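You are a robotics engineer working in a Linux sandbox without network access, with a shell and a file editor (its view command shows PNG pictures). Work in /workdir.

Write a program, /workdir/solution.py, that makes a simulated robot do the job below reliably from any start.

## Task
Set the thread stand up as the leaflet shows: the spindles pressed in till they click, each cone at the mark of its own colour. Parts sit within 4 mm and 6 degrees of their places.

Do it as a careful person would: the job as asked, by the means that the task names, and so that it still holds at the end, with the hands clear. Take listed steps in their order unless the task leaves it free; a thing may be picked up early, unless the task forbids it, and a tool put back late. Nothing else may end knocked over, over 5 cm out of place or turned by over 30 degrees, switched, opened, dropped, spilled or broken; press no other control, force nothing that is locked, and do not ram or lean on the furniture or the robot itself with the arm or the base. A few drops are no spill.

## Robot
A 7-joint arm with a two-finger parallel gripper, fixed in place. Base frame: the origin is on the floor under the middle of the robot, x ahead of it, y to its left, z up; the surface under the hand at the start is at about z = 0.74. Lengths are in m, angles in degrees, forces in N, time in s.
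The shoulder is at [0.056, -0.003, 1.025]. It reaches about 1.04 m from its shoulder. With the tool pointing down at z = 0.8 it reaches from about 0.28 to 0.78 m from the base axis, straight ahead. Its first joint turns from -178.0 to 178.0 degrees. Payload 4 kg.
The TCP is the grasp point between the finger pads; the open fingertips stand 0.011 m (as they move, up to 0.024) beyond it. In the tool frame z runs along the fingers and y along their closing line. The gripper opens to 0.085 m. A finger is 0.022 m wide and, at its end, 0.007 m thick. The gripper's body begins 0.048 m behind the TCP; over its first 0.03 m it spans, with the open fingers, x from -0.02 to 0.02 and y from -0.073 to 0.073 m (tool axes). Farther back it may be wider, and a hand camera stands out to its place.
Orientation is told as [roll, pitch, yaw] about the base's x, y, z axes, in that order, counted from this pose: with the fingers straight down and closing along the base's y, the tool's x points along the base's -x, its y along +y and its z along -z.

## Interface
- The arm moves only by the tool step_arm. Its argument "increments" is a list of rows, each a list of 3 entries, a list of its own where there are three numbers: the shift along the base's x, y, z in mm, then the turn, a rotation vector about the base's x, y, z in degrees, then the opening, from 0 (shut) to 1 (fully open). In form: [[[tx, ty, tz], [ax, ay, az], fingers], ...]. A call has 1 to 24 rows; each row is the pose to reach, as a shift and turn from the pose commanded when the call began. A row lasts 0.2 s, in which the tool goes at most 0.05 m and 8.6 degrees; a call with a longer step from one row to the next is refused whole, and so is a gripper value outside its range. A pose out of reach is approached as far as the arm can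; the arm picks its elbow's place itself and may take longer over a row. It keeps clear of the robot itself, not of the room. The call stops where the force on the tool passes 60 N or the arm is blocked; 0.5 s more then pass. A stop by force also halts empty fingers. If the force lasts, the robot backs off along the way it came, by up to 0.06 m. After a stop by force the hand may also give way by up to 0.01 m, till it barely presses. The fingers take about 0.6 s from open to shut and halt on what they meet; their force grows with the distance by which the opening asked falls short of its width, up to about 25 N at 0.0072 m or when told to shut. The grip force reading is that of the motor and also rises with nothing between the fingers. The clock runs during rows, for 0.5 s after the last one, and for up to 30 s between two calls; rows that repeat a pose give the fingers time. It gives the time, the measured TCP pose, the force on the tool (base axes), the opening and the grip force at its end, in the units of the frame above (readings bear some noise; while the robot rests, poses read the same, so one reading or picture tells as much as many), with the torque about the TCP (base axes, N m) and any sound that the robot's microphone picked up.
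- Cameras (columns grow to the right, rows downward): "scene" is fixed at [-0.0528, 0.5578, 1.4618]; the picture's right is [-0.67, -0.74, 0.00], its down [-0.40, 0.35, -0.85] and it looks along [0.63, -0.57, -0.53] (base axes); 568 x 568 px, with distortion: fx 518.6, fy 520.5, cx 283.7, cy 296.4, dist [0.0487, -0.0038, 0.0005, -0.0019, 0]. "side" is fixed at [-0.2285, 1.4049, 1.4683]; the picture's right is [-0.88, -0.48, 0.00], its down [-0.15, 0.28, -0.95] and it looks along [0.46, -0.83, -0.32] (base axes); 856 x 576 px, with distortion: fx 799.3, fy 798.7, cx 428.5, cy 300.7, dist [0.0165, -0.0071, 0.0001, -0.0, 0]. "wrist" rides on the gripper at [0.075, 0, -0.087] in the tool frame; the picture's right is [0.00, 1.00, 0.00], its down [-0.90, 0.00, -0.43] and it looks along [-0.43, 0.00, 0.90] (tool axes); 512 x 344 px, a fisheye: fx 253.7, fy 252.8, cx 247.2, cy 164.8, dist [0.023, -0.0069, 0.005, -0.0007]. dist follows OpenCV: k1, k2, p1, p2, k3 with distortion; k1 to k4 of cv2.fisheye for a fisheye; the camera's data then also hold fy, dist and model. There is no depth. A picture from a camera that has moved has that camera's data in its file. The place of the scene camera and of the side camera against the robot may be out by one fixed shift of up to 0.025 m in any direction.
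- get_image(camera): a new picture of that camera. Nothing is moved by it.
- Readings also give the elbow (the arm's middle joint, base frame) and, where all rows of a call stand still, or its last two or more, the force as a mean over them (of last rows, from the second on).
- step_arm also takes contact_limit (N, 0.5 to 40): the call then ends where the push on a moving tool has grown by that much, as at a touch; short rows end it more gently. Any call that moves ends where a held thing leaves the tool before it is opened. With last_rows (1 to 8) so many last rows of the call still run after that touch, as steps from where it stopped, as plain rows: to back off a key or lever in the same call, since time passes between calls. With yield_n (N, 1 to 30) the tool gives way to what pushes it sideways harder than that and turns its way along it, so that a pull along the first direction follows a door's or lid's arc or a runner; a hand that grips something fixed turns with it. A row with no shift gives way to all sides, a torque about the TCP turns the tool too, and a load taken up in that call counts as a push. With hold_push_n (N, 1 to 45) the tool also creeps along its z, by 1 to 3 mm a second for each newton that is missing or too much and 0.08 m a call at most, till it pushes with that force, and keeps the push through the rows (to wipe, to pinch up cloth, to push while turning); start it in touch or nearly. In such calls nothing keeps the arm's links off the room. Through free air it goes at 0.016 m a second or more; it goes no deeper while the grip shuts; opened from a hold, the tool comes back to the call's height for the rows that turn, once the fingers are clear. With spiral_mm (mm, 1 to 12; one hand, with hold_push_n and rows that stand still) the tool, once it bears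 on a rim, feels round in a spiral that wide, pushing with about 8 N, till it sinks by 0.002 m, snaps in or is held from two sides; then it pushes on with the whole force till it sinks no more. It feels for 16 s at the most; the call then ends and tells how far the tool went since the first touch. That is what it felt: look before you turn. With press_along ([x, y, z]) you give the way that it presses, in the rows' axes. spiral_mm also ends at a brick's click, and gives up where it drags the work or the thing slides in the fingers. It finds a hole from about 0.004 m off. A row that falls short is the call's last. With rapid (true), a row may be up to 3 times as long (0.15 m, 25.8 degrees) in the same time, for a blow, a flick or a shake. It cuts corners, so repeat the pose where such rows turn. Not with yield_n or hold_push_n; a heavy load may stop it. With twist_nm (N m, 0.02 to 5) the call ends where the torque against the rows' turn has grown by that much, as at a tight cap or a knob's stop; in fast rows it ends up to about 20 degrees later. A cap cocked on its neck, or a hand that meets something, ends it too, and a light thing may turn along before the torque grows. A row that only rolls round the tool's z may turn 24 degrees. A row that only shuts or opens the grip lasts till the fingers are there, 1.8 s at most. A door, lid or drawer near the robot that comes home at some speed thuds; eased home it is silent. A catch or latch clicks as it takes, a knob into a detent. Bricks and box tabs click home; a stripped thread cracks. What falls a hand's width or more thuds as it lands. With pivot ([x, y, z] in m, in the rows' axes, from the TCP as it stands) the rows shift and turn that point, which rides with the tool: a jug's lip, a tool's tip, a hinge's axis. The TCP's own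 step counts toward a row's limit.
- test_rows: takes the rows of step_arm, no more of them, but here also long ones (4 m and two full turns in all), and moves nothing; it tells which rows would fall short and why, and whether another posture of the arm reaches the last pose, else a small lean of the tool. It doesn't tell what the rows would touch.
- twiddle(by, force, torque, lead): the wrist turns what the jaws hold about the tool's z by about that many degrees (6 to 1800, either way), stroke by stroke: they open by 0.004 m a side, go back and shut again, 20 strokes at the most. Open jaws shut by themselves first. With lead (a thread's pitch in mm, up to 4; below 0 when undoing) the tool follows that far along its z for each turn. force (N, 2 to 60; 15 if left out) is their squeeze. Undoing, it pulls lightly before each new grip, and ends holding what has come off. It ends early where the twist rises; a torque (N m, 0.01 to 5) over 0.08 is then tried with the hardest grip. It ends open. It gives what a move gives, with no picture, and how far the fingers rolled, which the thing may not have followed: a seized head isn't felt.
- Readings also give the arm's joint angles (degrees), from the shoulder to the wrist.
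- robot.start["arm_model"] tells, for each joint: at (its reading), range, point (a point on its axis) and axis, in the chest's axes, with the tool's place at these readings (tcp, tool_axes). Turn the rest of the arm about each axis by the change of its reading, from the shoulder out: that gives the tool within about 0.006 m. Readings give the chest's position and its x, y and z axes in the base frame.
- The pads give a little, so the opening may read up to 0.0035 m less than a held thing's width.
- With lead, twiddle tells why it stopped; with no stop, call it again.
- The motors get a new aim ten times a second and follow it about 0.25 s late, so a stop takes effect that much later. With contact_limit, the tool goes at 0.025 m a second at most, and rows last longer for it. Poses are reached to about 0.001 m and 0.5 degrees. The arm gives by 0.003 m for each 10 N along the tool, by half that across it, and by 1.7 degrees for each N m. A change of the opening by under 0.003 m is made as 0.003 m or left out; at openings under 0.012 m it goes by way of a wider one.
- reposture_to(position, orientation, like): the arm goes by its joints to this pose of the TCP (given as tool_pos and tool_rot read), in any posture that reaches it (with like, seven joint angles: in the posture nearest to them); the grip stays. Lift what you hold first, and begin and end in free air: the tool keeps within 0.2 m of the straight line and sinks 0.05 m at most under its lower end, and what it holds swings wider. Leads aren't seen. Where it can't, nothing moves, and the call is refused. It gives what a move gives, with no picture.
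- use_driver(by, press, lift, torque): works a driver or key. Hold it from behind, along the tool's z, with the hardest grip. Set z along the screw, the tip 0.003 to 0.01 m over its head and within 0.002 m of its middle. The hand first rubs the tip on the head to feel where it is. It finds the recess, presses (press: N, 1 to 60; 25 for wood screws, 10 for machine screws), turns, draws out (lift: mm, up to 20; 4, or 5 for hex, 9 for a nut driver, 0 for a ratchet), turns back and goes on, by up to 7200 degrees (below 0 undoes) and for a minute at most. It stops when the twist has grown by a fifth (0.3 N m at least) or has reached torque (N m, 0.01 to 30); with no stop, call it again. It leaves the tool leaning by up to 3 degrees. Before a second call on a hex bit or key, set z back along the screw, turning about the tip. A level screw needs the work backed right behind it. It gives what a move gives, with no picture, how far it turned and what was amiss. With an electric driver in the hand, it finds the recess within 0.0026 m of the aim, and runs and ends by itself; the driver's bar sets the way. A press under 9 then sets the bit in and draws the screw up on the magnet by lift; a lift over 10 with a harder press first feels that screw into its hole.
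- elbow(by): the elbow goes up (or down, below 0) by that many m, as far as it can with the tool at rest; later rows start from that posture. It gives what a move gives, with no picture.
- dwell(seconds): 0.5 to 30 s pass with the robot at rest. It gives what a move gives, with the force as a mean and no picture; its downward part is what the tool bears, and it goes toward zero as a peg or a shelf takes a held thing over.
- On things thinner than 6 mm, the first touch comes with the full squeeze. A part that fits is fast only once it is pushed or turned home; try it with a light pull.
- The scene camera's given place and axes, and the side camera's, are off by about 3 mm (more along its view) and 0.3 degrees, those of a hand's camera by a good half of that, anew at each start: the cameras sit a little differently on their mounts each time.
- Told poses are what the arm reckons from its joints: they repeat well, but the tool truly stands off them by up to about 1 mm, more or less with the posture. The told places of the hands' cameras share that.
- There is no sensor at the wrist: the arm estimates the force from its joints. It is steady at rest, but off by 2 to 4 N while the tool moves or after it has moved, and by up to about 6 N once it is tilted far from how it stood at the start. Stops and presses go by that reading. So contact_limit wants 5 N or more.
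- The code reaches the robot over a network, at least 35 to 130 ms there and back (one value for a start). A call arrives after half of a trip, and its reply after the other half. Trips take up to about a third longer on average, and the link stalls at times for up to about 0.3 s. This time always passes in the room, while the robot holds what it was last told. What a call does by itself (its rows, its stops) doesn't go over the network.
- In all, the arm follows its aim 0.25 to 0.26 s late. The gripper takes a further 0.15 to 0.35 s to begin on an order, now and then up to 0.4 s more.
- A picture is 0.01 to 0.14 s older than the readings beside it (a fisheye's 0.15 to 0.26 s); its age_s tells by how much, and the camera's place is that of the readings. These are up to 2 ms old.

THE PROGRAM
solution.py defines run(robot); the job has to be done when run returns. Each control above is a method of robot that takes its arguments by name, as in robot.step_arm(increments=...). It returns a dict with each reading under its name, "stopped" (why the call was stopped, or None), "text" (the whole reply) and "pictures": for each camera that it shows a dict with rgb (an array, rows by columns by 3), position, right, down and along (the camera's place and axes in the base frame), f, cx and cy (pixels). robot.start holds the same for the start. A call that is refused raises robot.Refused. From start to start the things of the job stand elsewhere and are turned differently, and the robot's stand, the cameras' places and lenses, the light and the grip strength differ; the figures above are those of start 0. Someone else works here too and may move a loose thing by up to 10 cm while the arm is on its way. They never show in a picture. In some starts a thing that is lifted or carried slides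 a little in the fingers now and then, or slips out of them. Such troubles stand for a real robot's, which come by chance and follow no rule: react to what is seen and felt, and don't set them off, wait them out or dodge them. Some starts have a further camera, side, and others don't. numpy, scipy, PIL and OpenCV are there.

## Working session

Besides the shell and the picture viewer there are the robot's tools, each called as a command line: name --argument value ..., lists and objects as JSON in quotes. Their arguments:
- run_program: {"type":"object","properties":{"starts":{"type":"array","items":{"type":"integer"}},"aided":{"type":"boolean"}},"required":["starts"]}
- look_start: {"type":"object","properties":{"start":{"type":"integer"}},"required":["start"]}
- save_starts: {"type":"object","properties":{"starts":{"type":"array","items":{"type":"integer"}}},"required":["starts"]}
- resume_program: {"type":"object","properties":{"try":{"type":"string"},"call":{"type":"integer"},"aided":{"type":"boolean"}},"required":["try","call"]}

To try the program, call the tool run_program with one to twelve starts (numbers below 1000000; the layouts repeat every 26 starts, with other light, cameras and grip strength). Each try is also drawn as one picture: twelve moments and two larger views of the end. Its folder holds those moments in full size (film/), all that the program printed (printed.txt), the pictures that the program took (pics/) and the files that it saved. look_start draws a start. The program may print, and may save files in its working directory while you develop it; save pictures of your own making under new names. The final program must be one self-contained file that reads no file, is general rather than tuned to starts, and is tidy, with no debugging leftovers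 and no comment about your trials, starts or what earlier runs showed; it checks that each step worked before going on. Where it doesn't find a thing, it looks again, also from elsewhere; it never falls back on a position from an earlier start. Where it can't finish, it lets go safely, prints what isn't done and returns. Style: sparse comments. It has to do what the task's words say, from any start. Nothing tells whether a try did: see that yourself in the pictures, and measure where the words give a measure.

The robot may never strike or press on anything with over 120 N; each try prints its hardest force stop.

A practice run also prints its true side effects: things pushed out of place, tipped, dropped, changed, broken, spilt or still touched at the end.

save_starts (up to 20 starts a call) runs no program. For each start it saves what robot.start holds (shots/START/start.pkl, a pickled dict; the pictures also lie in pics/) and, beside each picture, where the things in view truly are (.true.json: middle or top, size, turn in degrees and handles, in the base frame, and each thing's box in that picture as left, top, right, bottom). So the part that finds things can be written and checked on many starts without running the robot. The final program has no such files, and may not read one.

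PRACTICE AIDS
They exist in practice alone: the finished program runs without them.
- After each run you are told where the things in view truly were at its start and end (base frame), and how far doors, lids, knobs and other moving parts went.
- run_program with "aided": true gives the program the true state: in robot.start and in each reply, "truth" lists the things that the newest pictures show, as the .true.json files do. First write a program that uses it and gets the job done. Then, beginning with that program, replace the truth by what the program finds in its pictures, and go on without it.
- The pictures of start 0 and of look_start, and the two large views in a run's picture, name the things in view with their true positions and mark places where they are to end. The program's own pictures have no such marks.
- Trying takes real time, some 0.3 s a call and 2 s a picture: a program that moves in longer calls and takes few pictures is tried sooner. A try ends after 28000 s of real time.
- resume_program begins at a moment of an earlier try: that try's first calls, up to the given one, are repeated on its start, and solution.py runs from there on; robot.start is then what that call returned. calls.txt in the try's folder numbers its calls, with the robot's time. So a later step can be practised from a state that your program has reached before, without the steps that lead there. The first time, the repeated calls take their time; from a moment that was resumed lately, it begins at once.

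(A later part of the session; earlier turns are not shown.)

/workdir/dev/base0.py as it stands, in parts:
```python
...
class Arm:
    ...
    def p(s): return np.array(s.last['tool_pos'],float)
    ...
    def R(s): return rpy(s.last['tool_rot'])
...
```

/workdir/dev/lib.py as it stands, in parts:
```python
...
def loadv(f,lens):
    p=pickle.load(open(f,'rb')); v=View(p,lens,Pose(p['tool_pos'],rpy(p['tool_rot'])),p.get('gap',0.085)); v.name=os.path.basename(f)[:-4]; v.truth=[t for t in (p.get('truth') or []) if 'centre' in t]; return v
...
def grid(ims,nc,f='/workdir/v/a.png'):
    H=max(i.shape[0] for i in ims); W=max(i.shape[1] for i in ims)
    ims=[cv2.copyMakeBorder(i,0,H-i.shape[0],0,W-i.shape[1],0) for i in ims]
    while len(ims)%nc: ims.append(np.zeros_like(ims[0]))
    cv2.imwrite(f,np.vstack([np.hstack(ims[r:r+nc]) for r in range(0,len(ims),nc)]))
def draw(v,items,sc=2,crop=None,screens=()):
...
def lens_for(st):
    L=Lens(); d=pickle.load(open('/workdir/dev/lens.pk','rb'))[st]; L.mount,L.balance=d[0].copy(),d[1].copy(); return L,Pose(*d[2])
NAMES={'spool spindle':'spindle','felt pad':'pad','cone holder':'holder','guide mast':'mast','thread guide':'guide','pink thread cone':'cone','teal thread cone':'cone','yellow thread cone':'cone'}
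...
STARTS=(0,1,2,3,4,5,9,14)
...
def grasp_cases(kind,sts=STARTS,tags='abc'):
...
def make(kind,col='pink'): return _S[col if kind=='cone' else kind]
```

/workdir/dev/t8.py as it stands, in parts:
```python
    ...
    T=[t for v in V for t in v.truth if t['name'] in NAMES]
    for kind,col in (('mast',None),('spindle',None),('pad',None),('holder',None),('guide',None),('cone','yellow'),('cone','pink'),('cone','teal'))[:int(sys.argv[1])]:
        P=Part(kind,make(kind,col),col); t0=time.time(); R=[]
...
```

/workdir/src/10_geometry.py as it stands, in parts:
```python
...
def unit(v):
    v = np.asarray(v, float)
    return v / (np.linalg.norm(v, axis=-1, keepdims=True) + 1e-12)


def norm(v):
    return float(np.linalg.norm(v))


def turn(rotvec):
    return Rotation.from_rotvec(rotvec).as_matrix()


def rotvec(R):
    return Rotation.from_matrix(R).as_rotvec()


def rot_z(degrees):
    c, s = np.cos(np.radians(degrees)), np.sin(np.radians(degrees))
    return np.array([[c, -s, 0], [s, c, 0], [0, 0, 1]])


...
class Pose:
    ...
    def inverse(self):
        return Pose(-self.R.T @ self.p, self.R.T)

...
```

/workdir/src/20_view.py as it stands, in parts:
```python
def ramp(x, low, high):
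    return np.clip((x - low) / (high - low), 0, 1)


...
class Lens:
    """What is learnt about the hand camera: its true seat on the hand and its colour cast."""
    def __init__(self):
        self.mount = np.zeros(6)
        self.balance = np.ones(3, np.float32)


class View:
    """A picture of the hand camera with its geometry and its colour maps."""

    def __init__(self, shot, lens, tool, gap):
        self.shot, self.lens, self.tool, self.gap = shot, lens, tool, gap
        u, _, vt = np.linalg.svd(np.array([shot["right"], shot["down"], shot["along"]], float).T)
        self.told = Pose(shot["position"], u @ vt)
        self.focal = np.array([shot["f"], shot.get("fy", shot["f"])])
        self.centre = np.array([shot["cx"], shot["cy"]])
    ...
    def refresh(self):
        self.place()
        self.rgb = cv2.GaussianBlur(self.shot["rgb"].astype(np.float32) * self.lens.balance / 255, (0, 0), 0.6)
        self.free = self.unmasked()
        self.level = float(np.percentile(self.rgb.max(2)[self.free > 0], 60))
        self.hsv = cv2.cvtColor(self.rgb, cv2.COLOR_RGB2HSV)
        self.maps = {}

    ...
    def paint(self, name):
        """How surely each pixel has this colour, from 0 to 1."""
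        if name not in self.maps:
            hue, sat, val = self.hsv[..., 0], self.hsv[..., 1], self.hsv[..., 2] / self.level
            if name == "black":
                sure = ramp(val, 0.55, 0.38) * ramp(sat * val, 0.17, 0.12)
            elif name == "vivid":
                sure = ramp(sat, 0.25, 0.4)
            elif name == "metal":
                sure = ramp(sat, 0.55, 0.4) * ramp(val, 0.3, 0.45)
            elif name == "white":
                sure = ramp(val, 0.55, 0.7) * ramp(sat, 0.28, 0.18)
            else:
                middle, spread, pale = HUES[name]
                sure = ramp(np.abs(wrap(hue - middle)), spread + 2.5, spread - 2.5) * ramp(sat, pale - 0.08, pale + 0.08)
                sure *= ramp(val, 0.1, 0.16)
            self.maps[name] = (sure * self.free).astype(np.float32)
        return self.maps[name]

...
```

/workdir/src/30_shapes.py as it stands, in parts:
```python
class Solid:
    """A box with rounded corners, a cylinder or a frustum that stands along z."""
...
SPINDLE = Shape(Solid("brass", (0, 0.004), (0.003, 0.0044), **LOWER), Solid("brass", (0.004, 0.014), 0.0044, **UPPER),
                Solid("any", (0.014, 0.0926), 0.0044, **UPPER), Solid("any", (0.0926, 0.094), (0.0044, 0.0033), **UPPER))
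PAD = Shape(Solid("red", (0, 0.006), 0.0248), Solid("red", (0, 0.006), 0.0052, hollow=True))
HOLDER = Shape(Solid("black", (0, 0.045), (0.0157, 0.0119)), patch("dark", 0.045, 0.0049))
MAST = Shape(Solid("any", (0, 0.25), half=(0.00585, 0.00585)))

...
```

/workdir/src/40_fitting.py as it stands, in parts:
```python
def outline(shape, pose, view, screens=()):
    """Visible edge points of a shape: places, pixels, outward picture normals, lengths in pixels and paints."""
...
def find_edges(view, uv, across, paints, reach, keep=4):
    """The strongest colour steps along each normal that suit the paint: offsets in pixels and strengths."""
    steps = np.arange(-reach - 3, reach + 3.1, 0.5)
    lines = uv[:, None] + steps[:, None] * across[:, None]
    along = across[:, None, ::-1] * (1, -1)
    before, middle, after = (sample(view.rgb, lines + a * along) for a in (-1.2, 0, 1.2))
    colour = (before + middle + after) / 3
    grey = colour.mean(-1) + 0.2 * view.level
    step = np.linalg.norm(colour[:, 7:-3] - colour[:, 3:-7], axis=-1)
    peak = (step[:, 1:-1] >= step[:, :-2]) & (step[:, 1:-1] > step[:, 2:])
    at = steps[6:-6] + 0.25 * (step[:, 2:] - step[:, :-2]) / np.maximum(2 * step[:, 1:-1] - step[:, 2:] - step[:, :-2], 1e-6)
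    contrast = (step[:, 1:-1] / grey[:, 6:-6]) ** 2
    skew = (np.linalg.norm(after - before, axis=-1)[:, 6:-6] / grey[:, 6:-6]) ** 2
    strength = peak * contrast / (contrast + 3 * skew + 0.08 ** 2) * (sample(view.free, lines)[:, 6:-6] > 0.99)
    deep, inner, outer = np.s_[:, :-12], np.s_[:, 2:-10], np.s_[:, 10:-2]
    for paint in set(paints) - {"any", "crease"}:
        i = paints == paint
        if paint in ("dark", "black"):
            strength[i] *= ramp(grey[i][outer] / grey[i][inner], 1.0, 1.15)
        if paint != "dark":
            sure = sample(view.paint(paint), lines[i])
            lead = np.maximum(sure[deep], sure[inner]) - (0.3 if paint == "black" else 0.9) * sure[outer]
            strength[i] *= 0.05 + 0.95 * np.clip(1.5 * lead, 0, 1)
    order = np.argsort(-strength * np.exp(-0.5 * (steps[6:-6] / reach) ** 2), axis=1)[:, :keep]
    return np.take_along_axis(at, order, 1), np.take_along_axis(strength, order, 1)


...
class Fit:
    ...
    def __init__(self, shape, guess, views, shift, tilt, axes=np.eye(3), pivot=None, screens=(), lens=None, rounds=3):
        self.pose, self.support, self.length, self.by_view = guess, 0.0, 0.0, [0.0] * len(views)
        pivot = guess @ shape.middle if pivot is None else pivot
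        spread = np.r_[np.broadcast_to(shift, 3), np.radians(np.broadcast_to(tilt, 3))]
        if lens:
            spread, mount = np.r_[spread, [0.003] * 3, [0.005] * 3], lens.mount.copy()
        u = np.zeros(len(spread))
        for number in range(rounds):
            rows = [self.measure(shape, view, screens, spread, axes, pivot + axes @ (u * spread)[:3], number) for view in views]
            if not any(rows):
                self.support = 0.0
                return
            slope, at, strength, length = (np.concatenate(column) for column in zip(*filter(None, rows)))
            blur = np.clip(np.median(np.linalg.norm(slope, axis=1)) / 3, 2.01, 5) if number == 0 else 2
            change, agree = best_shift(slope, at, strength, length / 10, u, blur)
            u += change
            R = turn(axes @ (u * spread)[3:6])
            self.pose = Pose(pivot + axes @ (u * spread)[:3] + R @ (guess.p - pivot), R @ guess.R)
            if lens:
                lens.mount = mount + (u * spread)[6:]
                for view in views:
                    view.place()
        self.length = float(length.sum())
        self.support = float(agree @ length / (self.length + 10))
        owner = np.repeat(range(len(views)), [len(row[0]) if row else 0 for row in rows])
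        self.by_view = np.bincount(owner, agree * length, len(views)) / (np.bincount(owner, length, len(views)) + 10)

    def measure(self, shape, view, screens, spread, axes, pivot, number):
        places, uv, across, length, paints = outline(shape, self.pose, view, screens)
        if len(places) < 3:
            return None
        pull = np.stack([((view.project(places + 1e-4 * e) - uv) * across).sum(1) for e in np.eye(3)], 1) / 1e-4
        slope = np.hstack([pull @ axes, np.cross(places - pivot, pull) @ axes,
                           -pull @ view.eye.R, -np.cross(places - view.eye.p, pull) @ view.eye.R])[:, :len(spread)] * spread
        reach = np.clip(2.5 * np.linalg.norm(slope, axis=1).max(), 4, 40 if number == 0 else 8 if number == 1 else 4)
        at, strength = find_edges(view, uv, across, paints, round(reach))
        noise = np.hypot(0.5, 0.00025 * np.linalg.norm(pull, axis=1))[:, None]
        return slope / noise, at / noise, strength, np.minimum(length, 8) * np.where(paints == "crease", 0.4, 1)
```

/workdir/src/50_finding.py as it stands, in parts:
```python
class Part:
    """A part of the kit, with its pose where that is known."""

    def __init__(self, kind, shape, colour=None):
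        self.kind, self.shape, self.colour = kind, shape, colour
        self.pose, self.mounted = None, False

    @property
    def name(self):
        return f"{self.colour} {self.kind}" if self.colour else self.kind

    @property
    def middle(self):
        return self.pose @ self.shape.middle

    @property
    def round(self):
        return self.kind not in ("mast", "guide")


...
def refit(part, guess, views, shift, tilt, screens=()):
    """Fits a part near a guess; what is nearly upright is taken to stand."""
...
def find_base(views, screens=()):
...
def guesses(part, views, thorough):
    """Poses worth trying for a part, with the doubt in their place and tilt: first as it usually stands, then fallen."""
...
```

```bash
cd /workdir && python - <<'E'
f='/workdir/src/20_view.py'; s=open(f).read()
s=s.replace('''        self.balance = np.ones(3, np.float32)
''','''        self.balance = np.ones(3, np.float32)

    def whiten(self, views):
        """Takes the palest pixels, those of the base and the leaflet, to be white."""
        pixels = np.vstack([view.shot["rgb"].reshape(-1, 3) for view in views])
        pixels = pixels[pixels.max(1) < 250]
        white = pixels[pixels[:, 2] >= np.percentile(pixels[:, 2], 96)].mean(0)
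        self.balance = (white.mean() / white).astype(np.float32)
        for view in views:
            view.refresh()
''')
open(f,'w').write(s)
E
cd dev && cat > t10.py <<'E'
from lib import *
for st in STARTS:
    L0,b=lens_for(st); L=Lens()
    V=[loadv(f'/workdir/runs/007_start{st}/sv{i}.pkl',L) for i in range(5)]; L.whiten(V); t0=time.time()
    base=find_base(V); f=Fit(BASE,base,V,(.003,.003,.0005),(.1,.1,1),lens=L); print('==',st,L.balance,L0.balance,round(f.support,2),(L.mount-L0.mount)[:3]*1e3)
    for v in V: v.refresh()
    C=[loadv(f'/workdir/runs/007_start{st}/00_0{i}.pkl',L) for i in 'ab']
    T=[t for v in V for t in v.truth if t['name'] in NAMES]
    for kind,VV in (('mast',V),('spindle',V),('spindle',C),('spindle',V+C)):
        P=Part(kind,make(kind)); R=[]; TT=[t for t in T if NAMES[t['name']]==kind]
        for g,s,t in guesses(P,VV,0):
            f=refit(P,g,VV,s,t); c=f.pose@P.shape.middle; e=min(norm(c-t['centre']) for t in TT); R.append((f.support,e,c,f.pose.tilt))
        R.sort(key=lambda r:-r[0]); K=[]
        for r in R:
            if all(norm(r[2]-k[2])>0.02 for k in K): K.append(r)
        print(f' {kind[:4]}',' '.join(f'{r[0]:.2f}/{r[1]*1e3:.0f}'+(f't{r[3]:.0f}' if r[3]>5 else '') for r in K[:4 if kind=='spindle' else 2]),end=' |')
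    print()
E
python t10.py
```

```text
== 0 [0.91 0.98 1.13] [0.9  0.98 1.16] 0.81 [ 1.72  1.13 -0.62]
 mast 0.43/3 0.39/539 | spin 0.46/2 0.44/5 0.39/2 0.29/496 | spin 0.54/2 0.51/3 0.42/2 0.24/180 | spin 0.49/2 0.48/3 0.44/2 0.29/496 |
== 1 [0.98 0.99 1.03] [0.96 0.99 1.06] 0.79 [ 0.09  1.03 -0.45]
 mast 0.45/1 0.41/553 | spin 0.43/1 0.41/2 0.40/2 0.32/156 | spin 0.55/2 0.47/1 0.45/1 0.35/233 | spin 0.48/1 0.43/1 0.43/2 0.29/155 |
== 2 [0.95 0.99 1.07] [0.94 0.98 1.09] 0.79 [ 1.61  0.34 -0.73]
 mast 0.48/2 0.41/27 | spin 0.44/2 0.42/3 0.34/14 0.31/21 | spin 0.53/1 0.52/5 0.44/1 0.34/259 | spin 0.54/1 0.48/2 0.48/1 0.25/545 |
== 3 [0.88 1.   1.16] [0.88 0.99 1.18] 0.81 [ 0.68  0.02 -0.2 ]
 mast 0.47/3 0.34/55 | spin 0.49/3 0.45/3 0.42/3 0.26/23 | spin 0.53/5 0.50/1 0.44/3 0.37/337 | spin 0.44/3 0.44/6 0.42/4 0.25/151 |
== 4 [0.92 0.98 1.12] [0.91 0.98 1.14] 0.81 [-0.09  0.98  0.35]
 mast 0.53/2 0.37/44 | spin 0.51/2 0.50/2 0.44/1 0.29/366 | spin 0.51/1 0.43/5 0.42/3 0.37/262 | spin 0.44/4 0.44/1 0.42/4 0.29/307 |
== 5 [0.91 0.99 1.12] [0.91 0.98 1.14] 0.79 [ 1.27 -1.65 -1.08]
 mast 0.44/1 0.33/26 | spin 0.43/2 0.40/2 0.25/232 0.23/536 | spin 0.50/4 0.48/3 0.36/3 0.25/242 | spin 0.46/2 0.43/3 0.39/3 0.23/536 |
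== 9 [0.94 0.98 1.09] [0.93 0.98 1.11] 0.79 [ 3.07  0.72 -1.3 ]
 mast 0.52/2 0.30/58 | spin 0.42/3 0.42/2 0.33/262 0.33/248 | spin 0.48/3 0.34/4 0.34/12 0.31/211 | spin 0.47/3 0.40/4 0.37/4 0.29/154 |
== 14 [0.95 0.98 1.07] [0.94 0.98 1.09] 0.75 [ 1.67 -3.53 -1.56]
 mast 0.46/3 0.37/44 | spin 0.49/2 0.32/2 0.31/73 0.28/184 | spin 0.51/2 0.49/2 0.44/2 0.32/235 | spin 0.48/2 0.43/2 0.41/2 0.27/322 |
```

```bash
cd /workdir && python - <<'E'
f='/workdir/src/40_fitting.py'; s=open(f).read()
s=s.replace('''    def measure(self''','''    @property
    def proof(self):
        """Support that a single picture cannot give by chance."""
        return (self.support + sorted([0, 0, *self.by_view])[-2]) / 2

    def measure(self''')
open(f,'w').write(s)
E
cd dev && sed -i 's/R.append((f.support/R.append((f.proof/' t10.py t8.py && python t10.py | grep -v == ; sed -i 's/L=Lens()$/L=Lens()/; s/t0=time.time()\n    base/XX/; s/^    base=find_base(V)/    L.whiten(V); base=find_base(V)/; s/\[:int(sys.argv\[1\])\]/[2:]/' t8.py; python t8.py | grep -v == | sed 's/[0-9]*g [0-9]*s://g'
```

```text
 mast 0.43/539 0.42/3 | spin 0.44/2 0.41/5 0.38/2 0.30/162 | spin 0.50/2 0.50/3 0.36/2 0.20/64 | spin 0.49/2 0.48/3 0.45/2 0.28/496 |
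 mast 0.45/1 0.41/548 | spin 0.41/1 0.38/2 0.36/2 0.29/156 | spin 0.52/2 0.46/1 0.43/1 0.31/233 | spin 0.49/1 0.44/1 0.43/2 0.31/155 |
 mast 0.48/2 0.31/27 | spin 0.43/2 0.39/3 0.31/14 0.28/21 | spin 0.52/1 0.46/5 0.42/1 0.22/57 | spin 0.54/1 0.50/2 0.49/1 0.27/545 |
 mast 0.48/3 0.34/556 | spin 0.46/3 0.42/3 0.39/3 0.26/152 | spin 0.52/5 0.45/1 0.43/3 0.27/273 | spin 0.47/6 0.46/3 0.42/4 0.26/151 |
 mast 0.54/2 0.29/44 | spin 0.49/2 0.49/2 0.42/1 0.27/307 | spin 0.47/1 0.42/5 0.41/3 0.31/209 | spin 0.47/4 0.46/1 0.43/4 0.31/307 |
 mast 0.44/1 0.33/597 | spin 0.40/2 0.38/2 0.24/651 0.24/536 | spin 0.47/3 0.43/4 0.34/3 0.20/242 | spin 0.45/2 0.44/3 0.39/3 0.24/651 |
 mast 0.53/2 0.29/58 | spin 0.42/3 0.40/2 0.32/154 0.24/397 | spin 0.47/3 0.30/211 0.29/4 0.26/12 | spin 0.47/3 0.42/4 0.38/4 0.31/154 |
 mast 0.49/3 0.31/26 | spin 0.47/2 0.30/2 0.30/73 0.30/322 | spin 0.49/2 0.48/2 0.41/2 0.30/235 | spin 0.47/2 0.46/2 0.43/2 0.30/322 |
 pad   0.65/2 0.65/2 0.60/2 | hold   0.76/2 0.76/2 0.75/2 0.19/338 0.17/583t173 | guid   0.53/2 0.31/33 | coney  0.48/1 | conep  0.54/2 0.14/556t11 | conet  0.51/2 0.21/33t8 |
 pad   0.65/1 0.62/1 0.59/2 | hold   0.84/1 0.80/2 0.73/2 0.19/359 0.14/420t165 | guid   0.58/1 0.31/31 | coney  0.40/2 | conep  0.56/2 0.13/540 | conet  0.52/2 |
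 pad   0.62/3 0.58/3 0.58/2 | hold   0.74/1 0.72/0 0.69/0 0.20/367 0.19/389t8 | guid   0.61/2 0.33/31 | coney  0.36/1 0.07/48 | conep  0.47/1 0.10/555t6 | conet  0.48/2 |
 pad   0.64/2 0.63/2 0.59/3 | hold   0.82/1 0.79/2 0.72/2 0.21/352t14 0.14/537t174 | guid   0.59/1 0.31/32 | coney  0.43/2 | conep  0.62/1 0.13/43 | conet  0.49/1 |
 pad   0.64/2 0.60/1 0.53/2 0.09/327 | hold   0.81/3 0.73/4 0.55/3 0.19/483t10 0.14/551 | guid   0.64/3 0.34/33 | coney  0.39/2 | conep  0.53/3 0.13/551 | conet  0.47/2 |
 pad   0.63/3 0.62/3 0.56/4 0.05/288 | hold   0.71/2 0.68/3 0.68/3 0.20/384t176 0.13/477t166 | guid   0.56/1 0.27/33 | coney  0.42/4 | conep  0.48/3 0.08/565 | conet  0.54/3 |
 pad   0.60/3 0.58/3 0.54/3 0.07/309 | hold   0.79/2 0.76/2 0.59/2 0.10/436t169 0.09/450t175 | guid   0.59/1 0.29/31 | coney  0.42/4t97 0.16/19t68 | conep  0.45/2 0.15/555 | conet  0.47/2 |
 pad   0.59/1 0.56/1 0.55/1 0.11/289 | hold   0.76/1 0.75/1 0.67/2 0.16/413t176 0.13/357t176 | guid   0.58/3 0.30/31 | coney  0.38/2 0.09/297 | conep  0.44/1t97 0.25/21t67 | conet  0.46/1 |
```

```bash
cd /workdir/dev && cat > t11.py <<'E'
from lib import *
ims=[]
for st in (0,):
    L,b=lens_for(st); V=[loadv(f'/workdir/runs/007_start{st}/sv{i}.pkl',L) for i in range(5)]
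    P=Part('mast',MAST); F=sorted([refit(P,g,V,s,t) for g,s,t in guesses(P,V,0)],key=lambda f:-f.proof)
    a=[f for f in F if f.pose.p[1]<-.2][0]; c=[f for f in F if f.pose.p[1]>-.2][0]
    print(a.pose.p,a.by_view,a.length,c.pose.p,c.by_view,c.length)
    ims+=[draw(v,[(MAST,a.pose),(MAST,c.pose)],1.2) for v in V]
grid(ims,3)
from collections import defaultdict
S=defaultdict(list)
for kind in ('spindle','mast'):
    for col,g,V,L in grasp_cases(kind):
        V=V+[loadv(f'/workdir/runs/007_start{V[0].name.split("/")[0]}/sv{i}.pkl',L) for i in (0,1)]
        sh=make(kind,col); f=Fit(sh,g,V,.002,.5)
        for v in V:
            P,uv,ac,ln,pa=outline(sh,f.pose,v)
            q=np.round((uv-2*ac)[pa=='any']).astype(int); h=v.hsv[q[:,1].clip(0,343),q[:,0].clip(0,511)].copy(); h[:,2]/=v.level; S[kind].append(h)
for k,h in S.items():
    h=np.vstack(h); H=h[:,0]
    q=[3,15,50,85,97]; print(f'{k:14s}H',np.percentile(H,q).round(),'S',np.percentile(h[:,1],q).round(2),'V',np.percentile(h[:,2],q).round(2),'SV',np.percentile(h[:,2]*h[:,1],q).round(2))
E
python t11.py
```

```text
[ 0.65 -0.42  0.74] [0.45 0.37 0.4  0.   0.  ] 584.0193874974318 [0.46 0.08 0.75] [0.02 0.23 0.47 0.47 0.  ] 798.9268446363724
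spindle       H [ 17.  27.  34. 236. 301.] S [0.02 0.04 0.16 0.3  0.39] V [0.43 0.53 0.64 0.83 0.92] SV [0.01 0.03 0.09 0.18 0.24]
mast          H [ 11.  25.  32. 244. 341.] S [0.02 0.04 0.15 0.31 0.38] V [0.46 0.52 0.62 0.82 0.96] SV [0.01 0.02 0.09 0.21 0.3 ]
```

View /workdir/v/a.png

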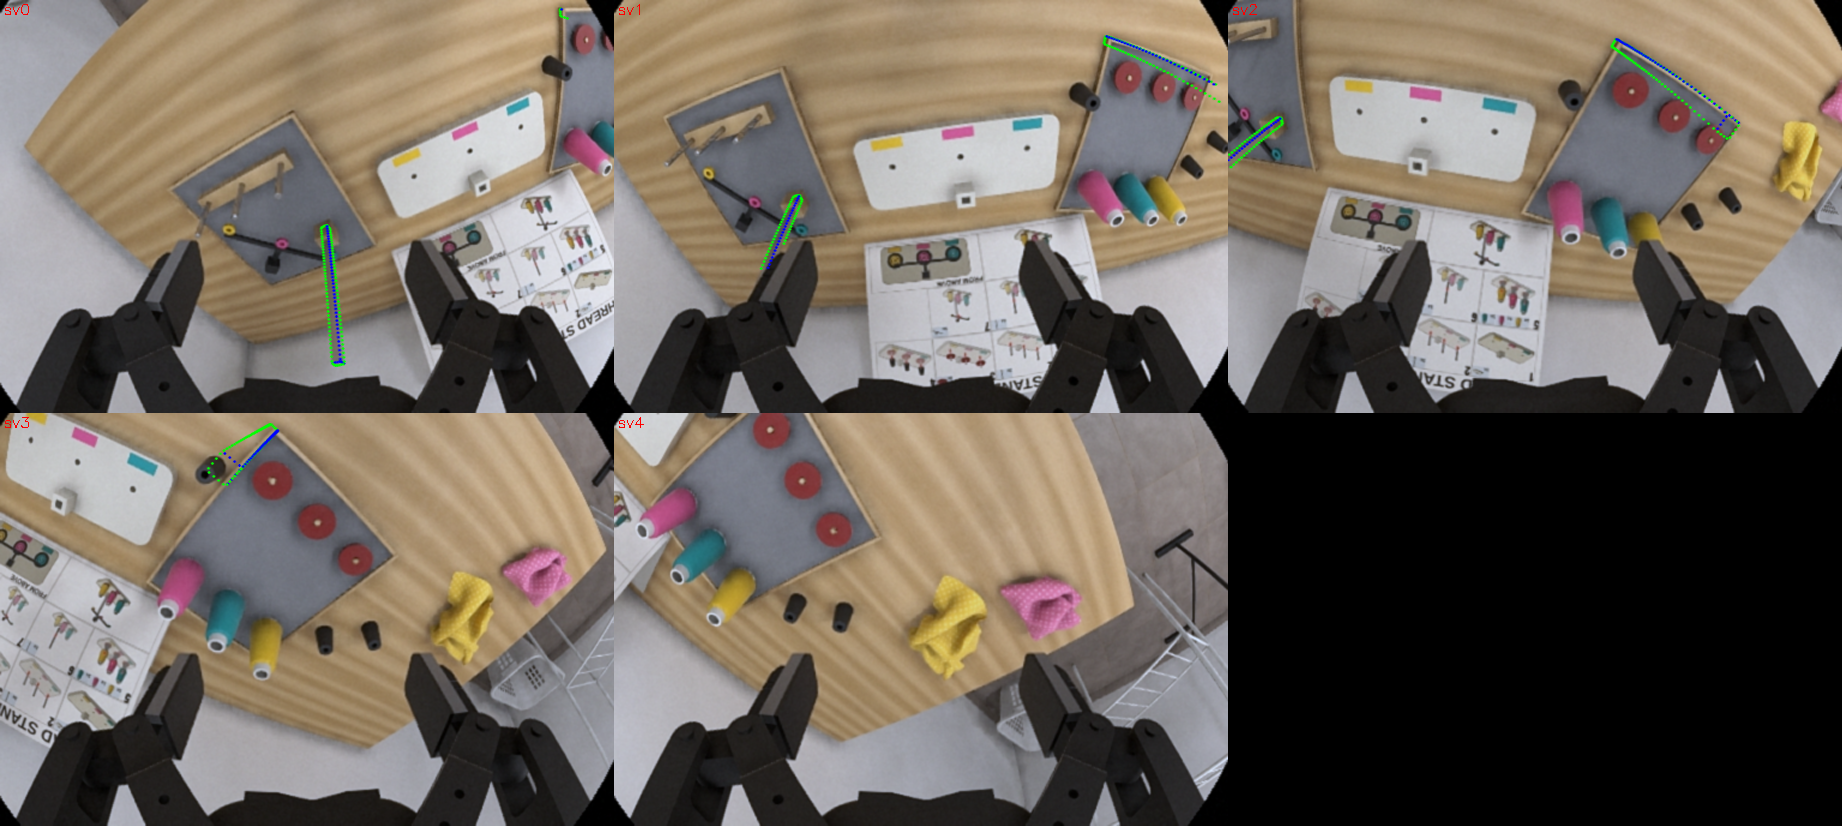

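```bash
cd /workdir && python - <<'E'
f='/workdir/src/40_fitting.py'; s=open(f).read()
s=s.replace("slope, at, strength, length = (","slope, at, strength, length, across = (")
a=s.index("        self.length = float"); b=s.index("    @property\n    def proof")
s=s[:a]+'''        owner = np.repeat(range(len(views)), [len(row[0]) if row else 0 for row in rows])
        self.lengths = np.bincount(owner, length, len(views))
        for i, total in enumerate(self.lengths + 10):
            mine = length * (owner == i)
            share = agree @ mine / total
            self.by_view[i] = max(0, share - norm((agree - share) * mine @ across) / total)
        self.support = float(self.by_view @ self.lengths / self.lengths.sum())

'''+s[b:]
s=s.replace('''np.where(paints == "crease", 0.4, 1)''','''np.where(paints == "crease", 0.3, 1), across''')
s=s.replace("self.pose, self.support, self.length, self.by_view = guess, 0.0, 0.0, [0.0] * len(views)","self.pose, self.support, self.lengths, self.by_view = guess, 0.0, np.zeros(len(views)), np.zeros(len(views))")
s=s.replace('''                self.support = 0.0
                return''','''                return''')
s=s.replace('''(0.3 if paint == "black" else 0.9) * sure[outer]''','''{"black": 0.3, "metal": 0}.get(paint, 0.9) * sure[outer]''')
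open(f,'w').write(s)
f='/workdir/src/20_view.py'; s=open(f).read()
s=s.replace("ramp(sat, 0.55, 0.4) * ramp(val, 0.3, 0.45)","ramp(sat * val, 0.31, 0.22) * ramp(val, 0.25, 0.4)")
open(f,'w').write(s)
f='/workdir/src/30_shapes.py'; s=open(f).read()
s=s.replace('Solid("any", (0.014, 0.0926)','Solid("metal", (0.014, 0.0926)').replace('Solid("any", (0, 0.25)','Solid("metal", (0, 0.25)')
open(f,'w').write(s)
E
cd dev; python t10.py | grep -v == ;  python t8.py | grep -v == | sed 's/[0-9]*g [0-9]*s://g' | tail -3
```

```text
 mast 0.38/3 0.25/23 | spin 0.38/2 0.36/5 0.29/2 0.25/162 | spin 0.46/3 0.44/2 0.32/2 0.14/177 | spin 0.43/4 0.41/1 0.40/2 0.20/167 |
 mast 0.34/1 0.16/27 | spin 0.33/2 0.32/1 0.29/3 0.23/156 | spin 0.46/1 0.43/1 0.38/1 0.18/159 | spin 0.44/1 0.39/2 0.35/1 0.19/155 |
 mast 0.38/2 0.16/28 | spin 0.46/1 0.36/2 0.36/3 0.24/172 | spin 0.48/1 0.41/5 0.38/1 0.11/53 | spin 0.49/1 0.44/1 0.44/2 0.18/154 |
 mast 0.36/3 0.16/56 | spin 0.37/3 0.33/3 0.32/3 0.20/152 | spin 0.48/5 0.41/1 0.38/3 0.14/54 | spin 0.43/5 0.42/6 0.37/4 0.21/313 |
 mast 0.44/2 0.15/44 | spin 0.44/2 0.43/2 0.36/1 0.21/153 | spin 0.45/1 0.41/5 0.35/3 0.13/324 | spin 0.43/4 0.42/1 0.35/4 0.20/307 |
 mast 0.36/1 0.14/26 | spin 0.36/2 0.34/2 0.15/411 0.15/586 | spin 0.43/3 0.38/4 0.29/3 0.10/342 | spin 0.41/2 0.38/3 0.35/3 0.15/415 |
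 mast 0.47/2 0.18/50 | spin 0.37/2 0.35/3 0.26/154 0.24/2 | spin 0.43/3 0.26/4 0.21/12 0.12/465 | spin 0.43/3 0.37/4 0.33/3 0.21/154 |
 mast 0.42/3 0.16/26 | spin 0.40/2 0.32/2 0.26/5 0.18/584 | spin 0.44/2 0.42/2 0.35/2 0.12/415 | spin 0.41/2 0.39/2 0.35/2 0.19/165 |
 pad   0.56/3 0.54/3 0.49/4 0.04/288 | hold   0.60/3 0.59/3 0.59/2 0.10/379 0.08/543t8 | guid   0.51/1 0.25/34 | coney  0.40/4 | conep  0.45/3 0.08/564 | conet  0.49/3 |
 pad   0.50/3 0.50/3 0.46/4 0.05/308 | hold   0.72/2 0.70/2 0.50/2 0.06/436t169 0.04/450t175 | guid   0.54/1 0.28/31 | coney  0.32/4t97 0.12/27t34 | conep  0.41/2 0.11/555 | conet  0.42/2 |
 pad   0.50/1 0.49/1 0.45/1 0.04/288 | hold   0.71/1 0.69/1 0.60/3 0.09/358 0.09/413t176 | guid   0.52/3 0.29/31 | coney  0.31/2 0.05/297 | conep  0.38/1t97 0.20/21t68 | conet  0.43/1 |
```

```bash
cd /workdir/dev && cat > t12.py <<'E'
from lib import *
rng=np.random.default_rng(1); ims=[]
for kind in ('spindle','pad','holder','cone','mast','guide'):
    E0=[];E1=[];S0=[];S1=[];D=[];Tl=[];S2=[]
    for col,g,V,L in grasp_cases(kind):
        P=Part(kind,make(kind,col),col); mid=P.shape.middle if kind!='guide' else np.array([-.0285,0,.012])
        g0=Pose(g.p+rng.normal(size=3)*[.003,.003,.002],turn(rng.normal(size=3)*.02)@g.R)
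        f=refit(P,g0,V[:1],.006,3); f=refit(P,f.pose,V[:2],.003,3); f=refit(P,f.pose,V,.002,3)
        E0.append(np.r_[(f.pose@mid-g@mid)*1e3,f.pose.tilt]); S0.append(f.by_view)
        st,n=V[0].name.split('/'); c=V[2]
        held=c.tool.inverse()@f.pose
        ax=unit(held.axis*[1,0,1]); R=np.column_stack([np.cross(EY,ax),EY,ax]); 
        if kind=='guide' and R[:,0]@held.R[:,0]<0: R=R@rot_z(180)
        grip={'spindle':.08,'pad':.003,'holder':.025,'cone':.062,'mast':.225,'guide':.012}[kind]
        gp=(held@[0,0,grip])*[1,0,1]; held=Pose(gp-R@[0,0,grip],R)
        for tag in 'def':
            try: v=loadv(f'/workdir/runs/007_start{st}/{n[:-1]}{tag}.pkl',L)
            except: break
            T=[t for t in v.truth if NAMES.get(t['name'])==kind and norm(t['centre']-v.tool@held@mid)<0.02]
            guess=v.tool@held
            h=Fit(P.shape,guess,[v],(.0015,.0005,.004) if kind!='pad' else (.002,.0007,.001),(.4,3,.01 if kind!='guide' else .5),guess.R,guess@[0,0,grip])
            if not T: S2.append(h.support); break
            E1.append(np.r_[guess.R.T@(h.pose@mid-T[0]['centre'])*1e3,guess.R.T@(guess@mid-T[0]['centre'])*1e3]); S1.append(h.support); D.append(np.r_[guess.R.T@(h.pose.p-guess.p)*1e3,np.degrees(guess.R.T@rotvec(h.pose.R@guess.R.T))[1]])
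            if tag=='e' and st in('2','3') and len([i for i in ims if i[0]==kind])<2: v.name=st+v.name; ims.append((kind,draw(v,[(P.shape,h.pose)],2,(300,560))))
    E0,E1,D=map(np.array,(E0,E1,D))
    print(kind,'pre',E0.mean(0),E0.std(0),'views min',np.min(S0,0),'\n  hand',E1.mean(0),E1.std(0),'sup',np.percentile(S1,[0,10,50]),'absent',np.max(S2+[0]).round(2),'\n  foot shift',D.mean(0),D.std(0),np.abs(D).max(0))
grid([i[1] for i in ims],6)
E
python t12.py
```

```text
spindle pre [-0.04  0.35  0.12  0.26] [1.03 0.77 0.93 0.13] views min [0.21 0.27 0.34] 
  hand [-0.26  0.18 -0.   -0.39  0.01  0.28] [0.89 0.58 0.77 1.1  0.41 1.06] sup [0.43 0.49 0.56] absent 0 
  foot shift [-0.12  0.19 -0.28  0.31] [0.72 0.63 0.77 0.41] [1.73 1.45 2.98 1.36]
pad pre [-0.15  0.34  0.25  0.39] [0.65 0.66 0.72 0.24] views min [0.3  0.43 0.49] 
  hand [ 0.34  0.33  0.11 -0.31  0.17  1.52] [1.91 0.66 1.89 1.03 0.58 2.39] sup [0.32 0.38 0.61] absent 0.03 
  foot shift [ 0.63  0.16 -1.41  0.53] [1.47 0.45 0.64 0.89] [3.57 1.06 3.1  3.04]
holder pre [-0.35  0.32  0.54  0.17] [0.74 0.7  0.8  0.12] views min [0.5  0.47 0.58] 
  hand [-0.01  0.33  0.09 -0.04  0.08  0.19] [0.66 0.55 0.66 0.91 0.49 0.88] sup [0.5  0.65 0.74] absent 0 
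  foot shift [-0.    0.25 -0.1   0.08] [0.52 0.48 0.5  0.21] [1.41 1.14 1.14 0.5 ]
cone pre [-0.12  0.2  -0.23  0.27] [0.65 0.61 0.86 0.23] views min [0.32 0.27 0.3 ] 
  hand [ 0.35  0.3  -0.34 -0.03  0.05  0.23] [0.68 0.52 0.68 0.77 0.41 1.1 ] sup [0.51 0.55 0.6 ] absent 0.01 
  foot shift [ 0.01  0.21 -0.57  0.39] [0.36 0.47 0.61 0.34] [0.79 1.13 1.94 0.99]
mast pre [ 0.39 -0.08 -1.3   0.28] [0.74 0.47 1.83 0.18] views min [0.3  0.51 0.5 ] 
  hand [-0.3   0.19 -0.68  0.44  0.14 -1.31] [1.45 0.52 1.35 0.92 0.43 2.09] sup [0.56 0.59 0.69] absent 0 
  foot shift [-1.35 -0.    0.64  0.28] [2.37 0.78 1.91 0.63] [7.13 1.52 4.42 1.79]
guide pre [-0.8   0.34  0.64  0.1 ] [0.78 0.65 0.74 0.04] views min [0.25 0.35 0.5 ] 
  hand [-1.05  0.27  0.92 -1.22  0.01  0.72] [0.58 0.62 0.56 0.54 0.44 0.84] sup [0.68 0.69 0.72] absent 0 
  foot shift [0.15 0.26 0.16 0.07] [0.29 0.51 0.41 0.14] [0.66 0.93 0.87 0.34]
```

```bash
cd /workdir && grep -v REL runs/007_start4/log.txt | cut -c1-170 | sed -n '14,28p;228,275p'
```

```text
t 24.8 at 612.7,0.1,1060.2 err -0.5,0.1,0.2 0.0,0.0,-0.2 F -0.8,1.4,-1.0 gap 0.0851 0.0  
repo 7.4 0.3,-0.0,0.3 [-0.2, -14.9, -11.9] like -37.0,14.5,-0.0,89.0,-7.1,63.0,-152.5 J -34.0,14.4,3.9,89.0,-8.1,63.3,-151.5 None
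t 34.0 at 492.6,-228.5,956.7 err -0.1,-0.2,-0.3 0.3,-0.1,-0.2 F 0.7,2.4,1.7 gap 0.0387 0.1  
t 35.2 at 491.9,-268.5,877.8 err -0.1,0.5,-0.2 0.2,-0.0,-0.0 F -0.1,1.5,0.1 gap 0.0387 0.1  
t 36.5 at 492.4,-269.0,828.3 err 0.4,0.0,0.3 0.2,-0.0,-0.1 F -0.6,2.5,0.2 gap 0.0387 0.1  
t 38.1 at 492.4,-268.9,828.4 err 0.4,0.1,0.4 0.2,-0.0,-0.1 F -0.5,2.5,0.3 gap 0.009 37.3  
t 39.6 at 492.1,-268.9,932.4 err 0.1,0.1,0.4 0.1,-0.0,-0.1 F -1.4,1.8,-0.7 gap 0.009 36.4  
t 41.0 at 520.0,-169.6,932.1 err 0.0,0.4,0.1 0.1,-0.1,-0.1 F 0.8,0.6,0.2 gap 0.009 37.0  
t 42.4 at 613.7,-99.6,932.0 err 0.5,0.4,0.0 0.1,-0.1,-0.2 F -0.6,1.2,0.7 gap 0.009 36.4  
t 43.5 at 613.3,-100.2,867.2 err 0.1,-0.2,0.2 0.1,-0.1,-0.2 F -1.2,2.7,0.9 gap 0.009 36.4  
t 44.5 at 613.1,-99.3,848.5 err -0.4,-0.1,0.3 0.1,-0.1,-0.2 F -0.8,2.6,0.9 gap 0.009 36.6  
t 46.3 at 613.9,-99.1,829.4 err 0.4,0.1,4.2 -0.0,-0.3,-0.2 F -0.6,0.7,1.9 gap 0.009 36.7 stopped in row 2: the force on the tool changed by a 
  END foot z 0.7472
t 47.9 at 614.0,-99.1,829.4 err 0.1,0.0,0.0 0.0,0.0,0.0 F -0.6,1.1,0.8 gap 0.0384 0.0  
t 49.0 at 613.6,-98.9,889.6 err -0.3,0.2,0.2 0.0,0.0,0.0 F 0.5,1.5,1.0 gap 0.0384 0.1  
t 325.1 at 611.2,99.1,947.5 err -0.2,0.1,-0.2 -0.1,0.1,-0.1 F -0.6,1.8,0.2 gap 0.0442 36.8  
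t 326.1 at 611.7,100.0,929.7 err 0.3,-0.1,0.2 -0.1,0.1,-0.1 F 0.1,0.5,-1.7 gap 0.0442 36.5  
t 330.4 at 612.1,100.2,849.2 err 0.7,0.1,2.7 -0.1,0.1,-0.1 F -0.8,2.1,1.8 gap 0.0442 36.6 stopped in row 3: the force on the tool changed by a 
  END foot z 0.7657
t 331.9 at 612.1,100.2,849.2 err 0.0,0.0,0.0 0.0,0.0,0.0 F -0.8,2.1,1.5 gap 0.073 0.0  
t 333.1 at 612.0,100.4,909.1 err -0.1,0.2,-0.1 0.0,0.0,0.0 F -0.1,1.0,-1.0 gap 0.073 0.1  
  AT [0.614 0.101 0.82 ] 0
== guide mast 3 0
t 334.7 at 611.8,100.1,1060.3 err -0.3,-0.1,0.3 0.1,-0.1,-0.0 F -2.2,1.3,0.3 gap 0.073 0.1  
repo 2.6 0.3,-0.9,-0.3 [0.2, -19.8, 3.0] like -31.6,31.3,-0.0,64.9,-12.1,67.6,-142.4 J -31.8,31.6,0.1,64.4,-12.3,68.2,-142.1 None
t 338.5 at 639.8,-231.4,1103.6 err 0.1,0.2,-0.6 0.0,0.0,0.0 F 0.0,2.0,0.7 gap 0.0429 0.1  
t 339.7 at 652.2,-270.9,1025.8 err 0.2,0.1,-0.2 0.0,-0.1,0.0 F -0.7,2.0,2.1 gap 0.0429 0.0  
t 340.9 at 652.5,-270.8,976.5 err 0.5,0.2,0.5 0.0,-0.1,0.0 F -0.8,2.0,1.6 gap 0.0429 0.1  
t 342.5 at 652.5,-271.0,976.2 err 0.5,0.0,0.2 0.0,-0.1,0.0 F -0.9,2.1,1.5 gap 0.0122 36.8  
t 343.9 at 651.9,-270.6,1039.8 err -0.1,0.4,-0.2 0.0,-0.1,0.0 F -0.5,3.5,0.2 gap 0.0122 36.2  
t 345.4 at 689.9,-169.5,1039.9 err -0.1,0.5,-0.1 -0.1,0.1,0.1 F -0.9,2.7,-1.5 gap 0.0122 36.8  
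t 347.0 at 673.0,0.4,1039.9 err 0.3,0.4,-0.1 -0.1,0.1,0.1 F -0.2,1.8,1.0 gap 0.0122 37.0  
t 347.9 at 673.3,0.2,1042.0 err 0.6,0.2,0.0 -0.1,0.1,0.1 F -0.2,3.0,0.7 gap 0.0122 36.2  
t 348.9 at 674.2,0.0,1023.2 err 0.2,-0.2,0.2 -0.1,0.1,0.1 F -2.0,2.7,0.9 gap 0.0122 37.1  
t 351.2 at 674.5,0.4,990.0 err 0.5,0.2,3.0 -0.1,0.1,0.1 F -0.6,2.8,5.5 gap 0.0122 36.9  
  END foot z 0.76
t 353.1 at 674.4,0.4,990.0 err 0.4,0.2,3.0 -0.1,0.1,0.1 F 0.0,2.9,1.2 gap 0.0429 0.0  
t 354.3 at 673.9,0.6,1047.2 err -0.1,0.4,0.2 -0.1,0.1,0.1 F -0.9,3.0,0.0 gap 0.0429 0.1  
  AT [0.674 0.    0.885] 0
t 357.3 at 673.9,46.0,1065.7 err -0.1,-4.2,-1.3 -0.2,-0.7,1.3 F -1.1,2.5,0.1 gap 0.0429 0.0  {'out of reach, approached as far as the arm can': 'row 4 (row 4: joint 7 at 
t 359.5 at 673.7,-53.2,1065.7 err -0.3,-3.4,-1.3 0.5,-0.4,1.4 F -0.5,3.2,0.6 gap 0.0429 0.1  
== thread guide 3 0
t 361.3 at 673.7,-53.2,1065.7 err -0.3,-3.4,-1.3 0.5,-0.4,1.5 F -0.6,3.1,0.6 gap 0.0429 0.0  
repo 4.4 0.1,0.2,0.0 [0.2, -15.1, 3.1] like -38.6,33.1,-0.0,60.3,-10.2,75.5,-136.8 J -39.1,33.2,-0.3,60.2,-10.3,75.7,-136.5 None
t 367.3 at 580.2,-294.1,906.0 err -0.3,0.1,-0.4 0.2,0.0,0.2 F 0.5,1.4,0.9 gap 0.0429 0.1  
t 368.6 at 589.8,-333.6,827.3 err -0.5,0.1,-0.2 0.3,0.0,0.2 F 0.2,2.8,0.7 gap 0.0429 0.1  
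t 369.8 at 590.6,-334.0,777.2 err 0.3,-0.3,-0.3 0.3,0.0,0.2 F -0.2,2.8,-0.1 gap 0.0429 0.1  
t 371.4 at 590.5,-334.1,777.5 err 0.2,-0.4,0.0 0.3,0.0,0.2 F -0.2,2.8,0.0 gap 0.024 36.6  
t 374.2 at 590.6,-333.8,1071.7 err 0.3,-0.1,0.2 0.1,0.0,0.1 F -0.8,2.8,-1.0 gap 0.024 36.1  
t 377.4 at 668.8,-1.0,1071.5 err 0.2,-1.0,0.0 -0.0,0.1,0.3 F -0.2,2.1,1.3 gap 0.024 37.4  
t 379.1 at 668.2,-0.3,1066.5 err -0.4,-0.3,0.0 -0.0,0.1,0.3 F 0.6,2.5,0.7 gap 0.024 36.8  
t 380.1 at 670.7,0.6,1047.2 err -0.3,-0.1,-0.3 -0.0,0.1,0.3 F -0.9,2.3,-0.3 gap 0.024 37.1  
t 382.2 at 671.3,0.9,1023.5 err 0.3,0.2,5.0 0.0,-0.2,0.3 F -0.8,2.2,0.9 gap 0.024 37.1 stopped in row 2: the force on the tool changed by a 
  END foot z 0.992
t 383.7 at 671.3,0.9,1023.5 err 0.0,0.0,0.0 0.0,0.0,0.0 F -0.8,2.1,0.3 gap 0.0432 0.0  
t 384.9 at 671.2,0.9,1083.4 err -0.1,0.0,-0.1 0.0,0.0,0.0 F -0.1,2.1,-0.1 gap 0.0429 0.1  
  AT [0.64  0.    1.003] 4
t 386.7 at 668.0,-0.0,1074.8 err -0.5,-0.0,-0.2 0.1,0.0,-0.3 F -0.4,1.5,-0.2 gap 0.0 23.9  
t 389.3 at 669.4,-0.1,1040.2 err 0.9,-0.1,25.2 0.0,-0.1,-0.3 F 0.4,0.7,0.2 gap 0.0 24.2 stopped in row 2: the force on the tool changed by a 
t 390.8 at 668.1,-0.2,1074.5 err -0.4,-0.2,-0.5 0.1,0.0,0.2 F -0.7,1.8,0.2 gap 0.0851 0.0  
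  AT [0.64  0.    1.002] 4
```

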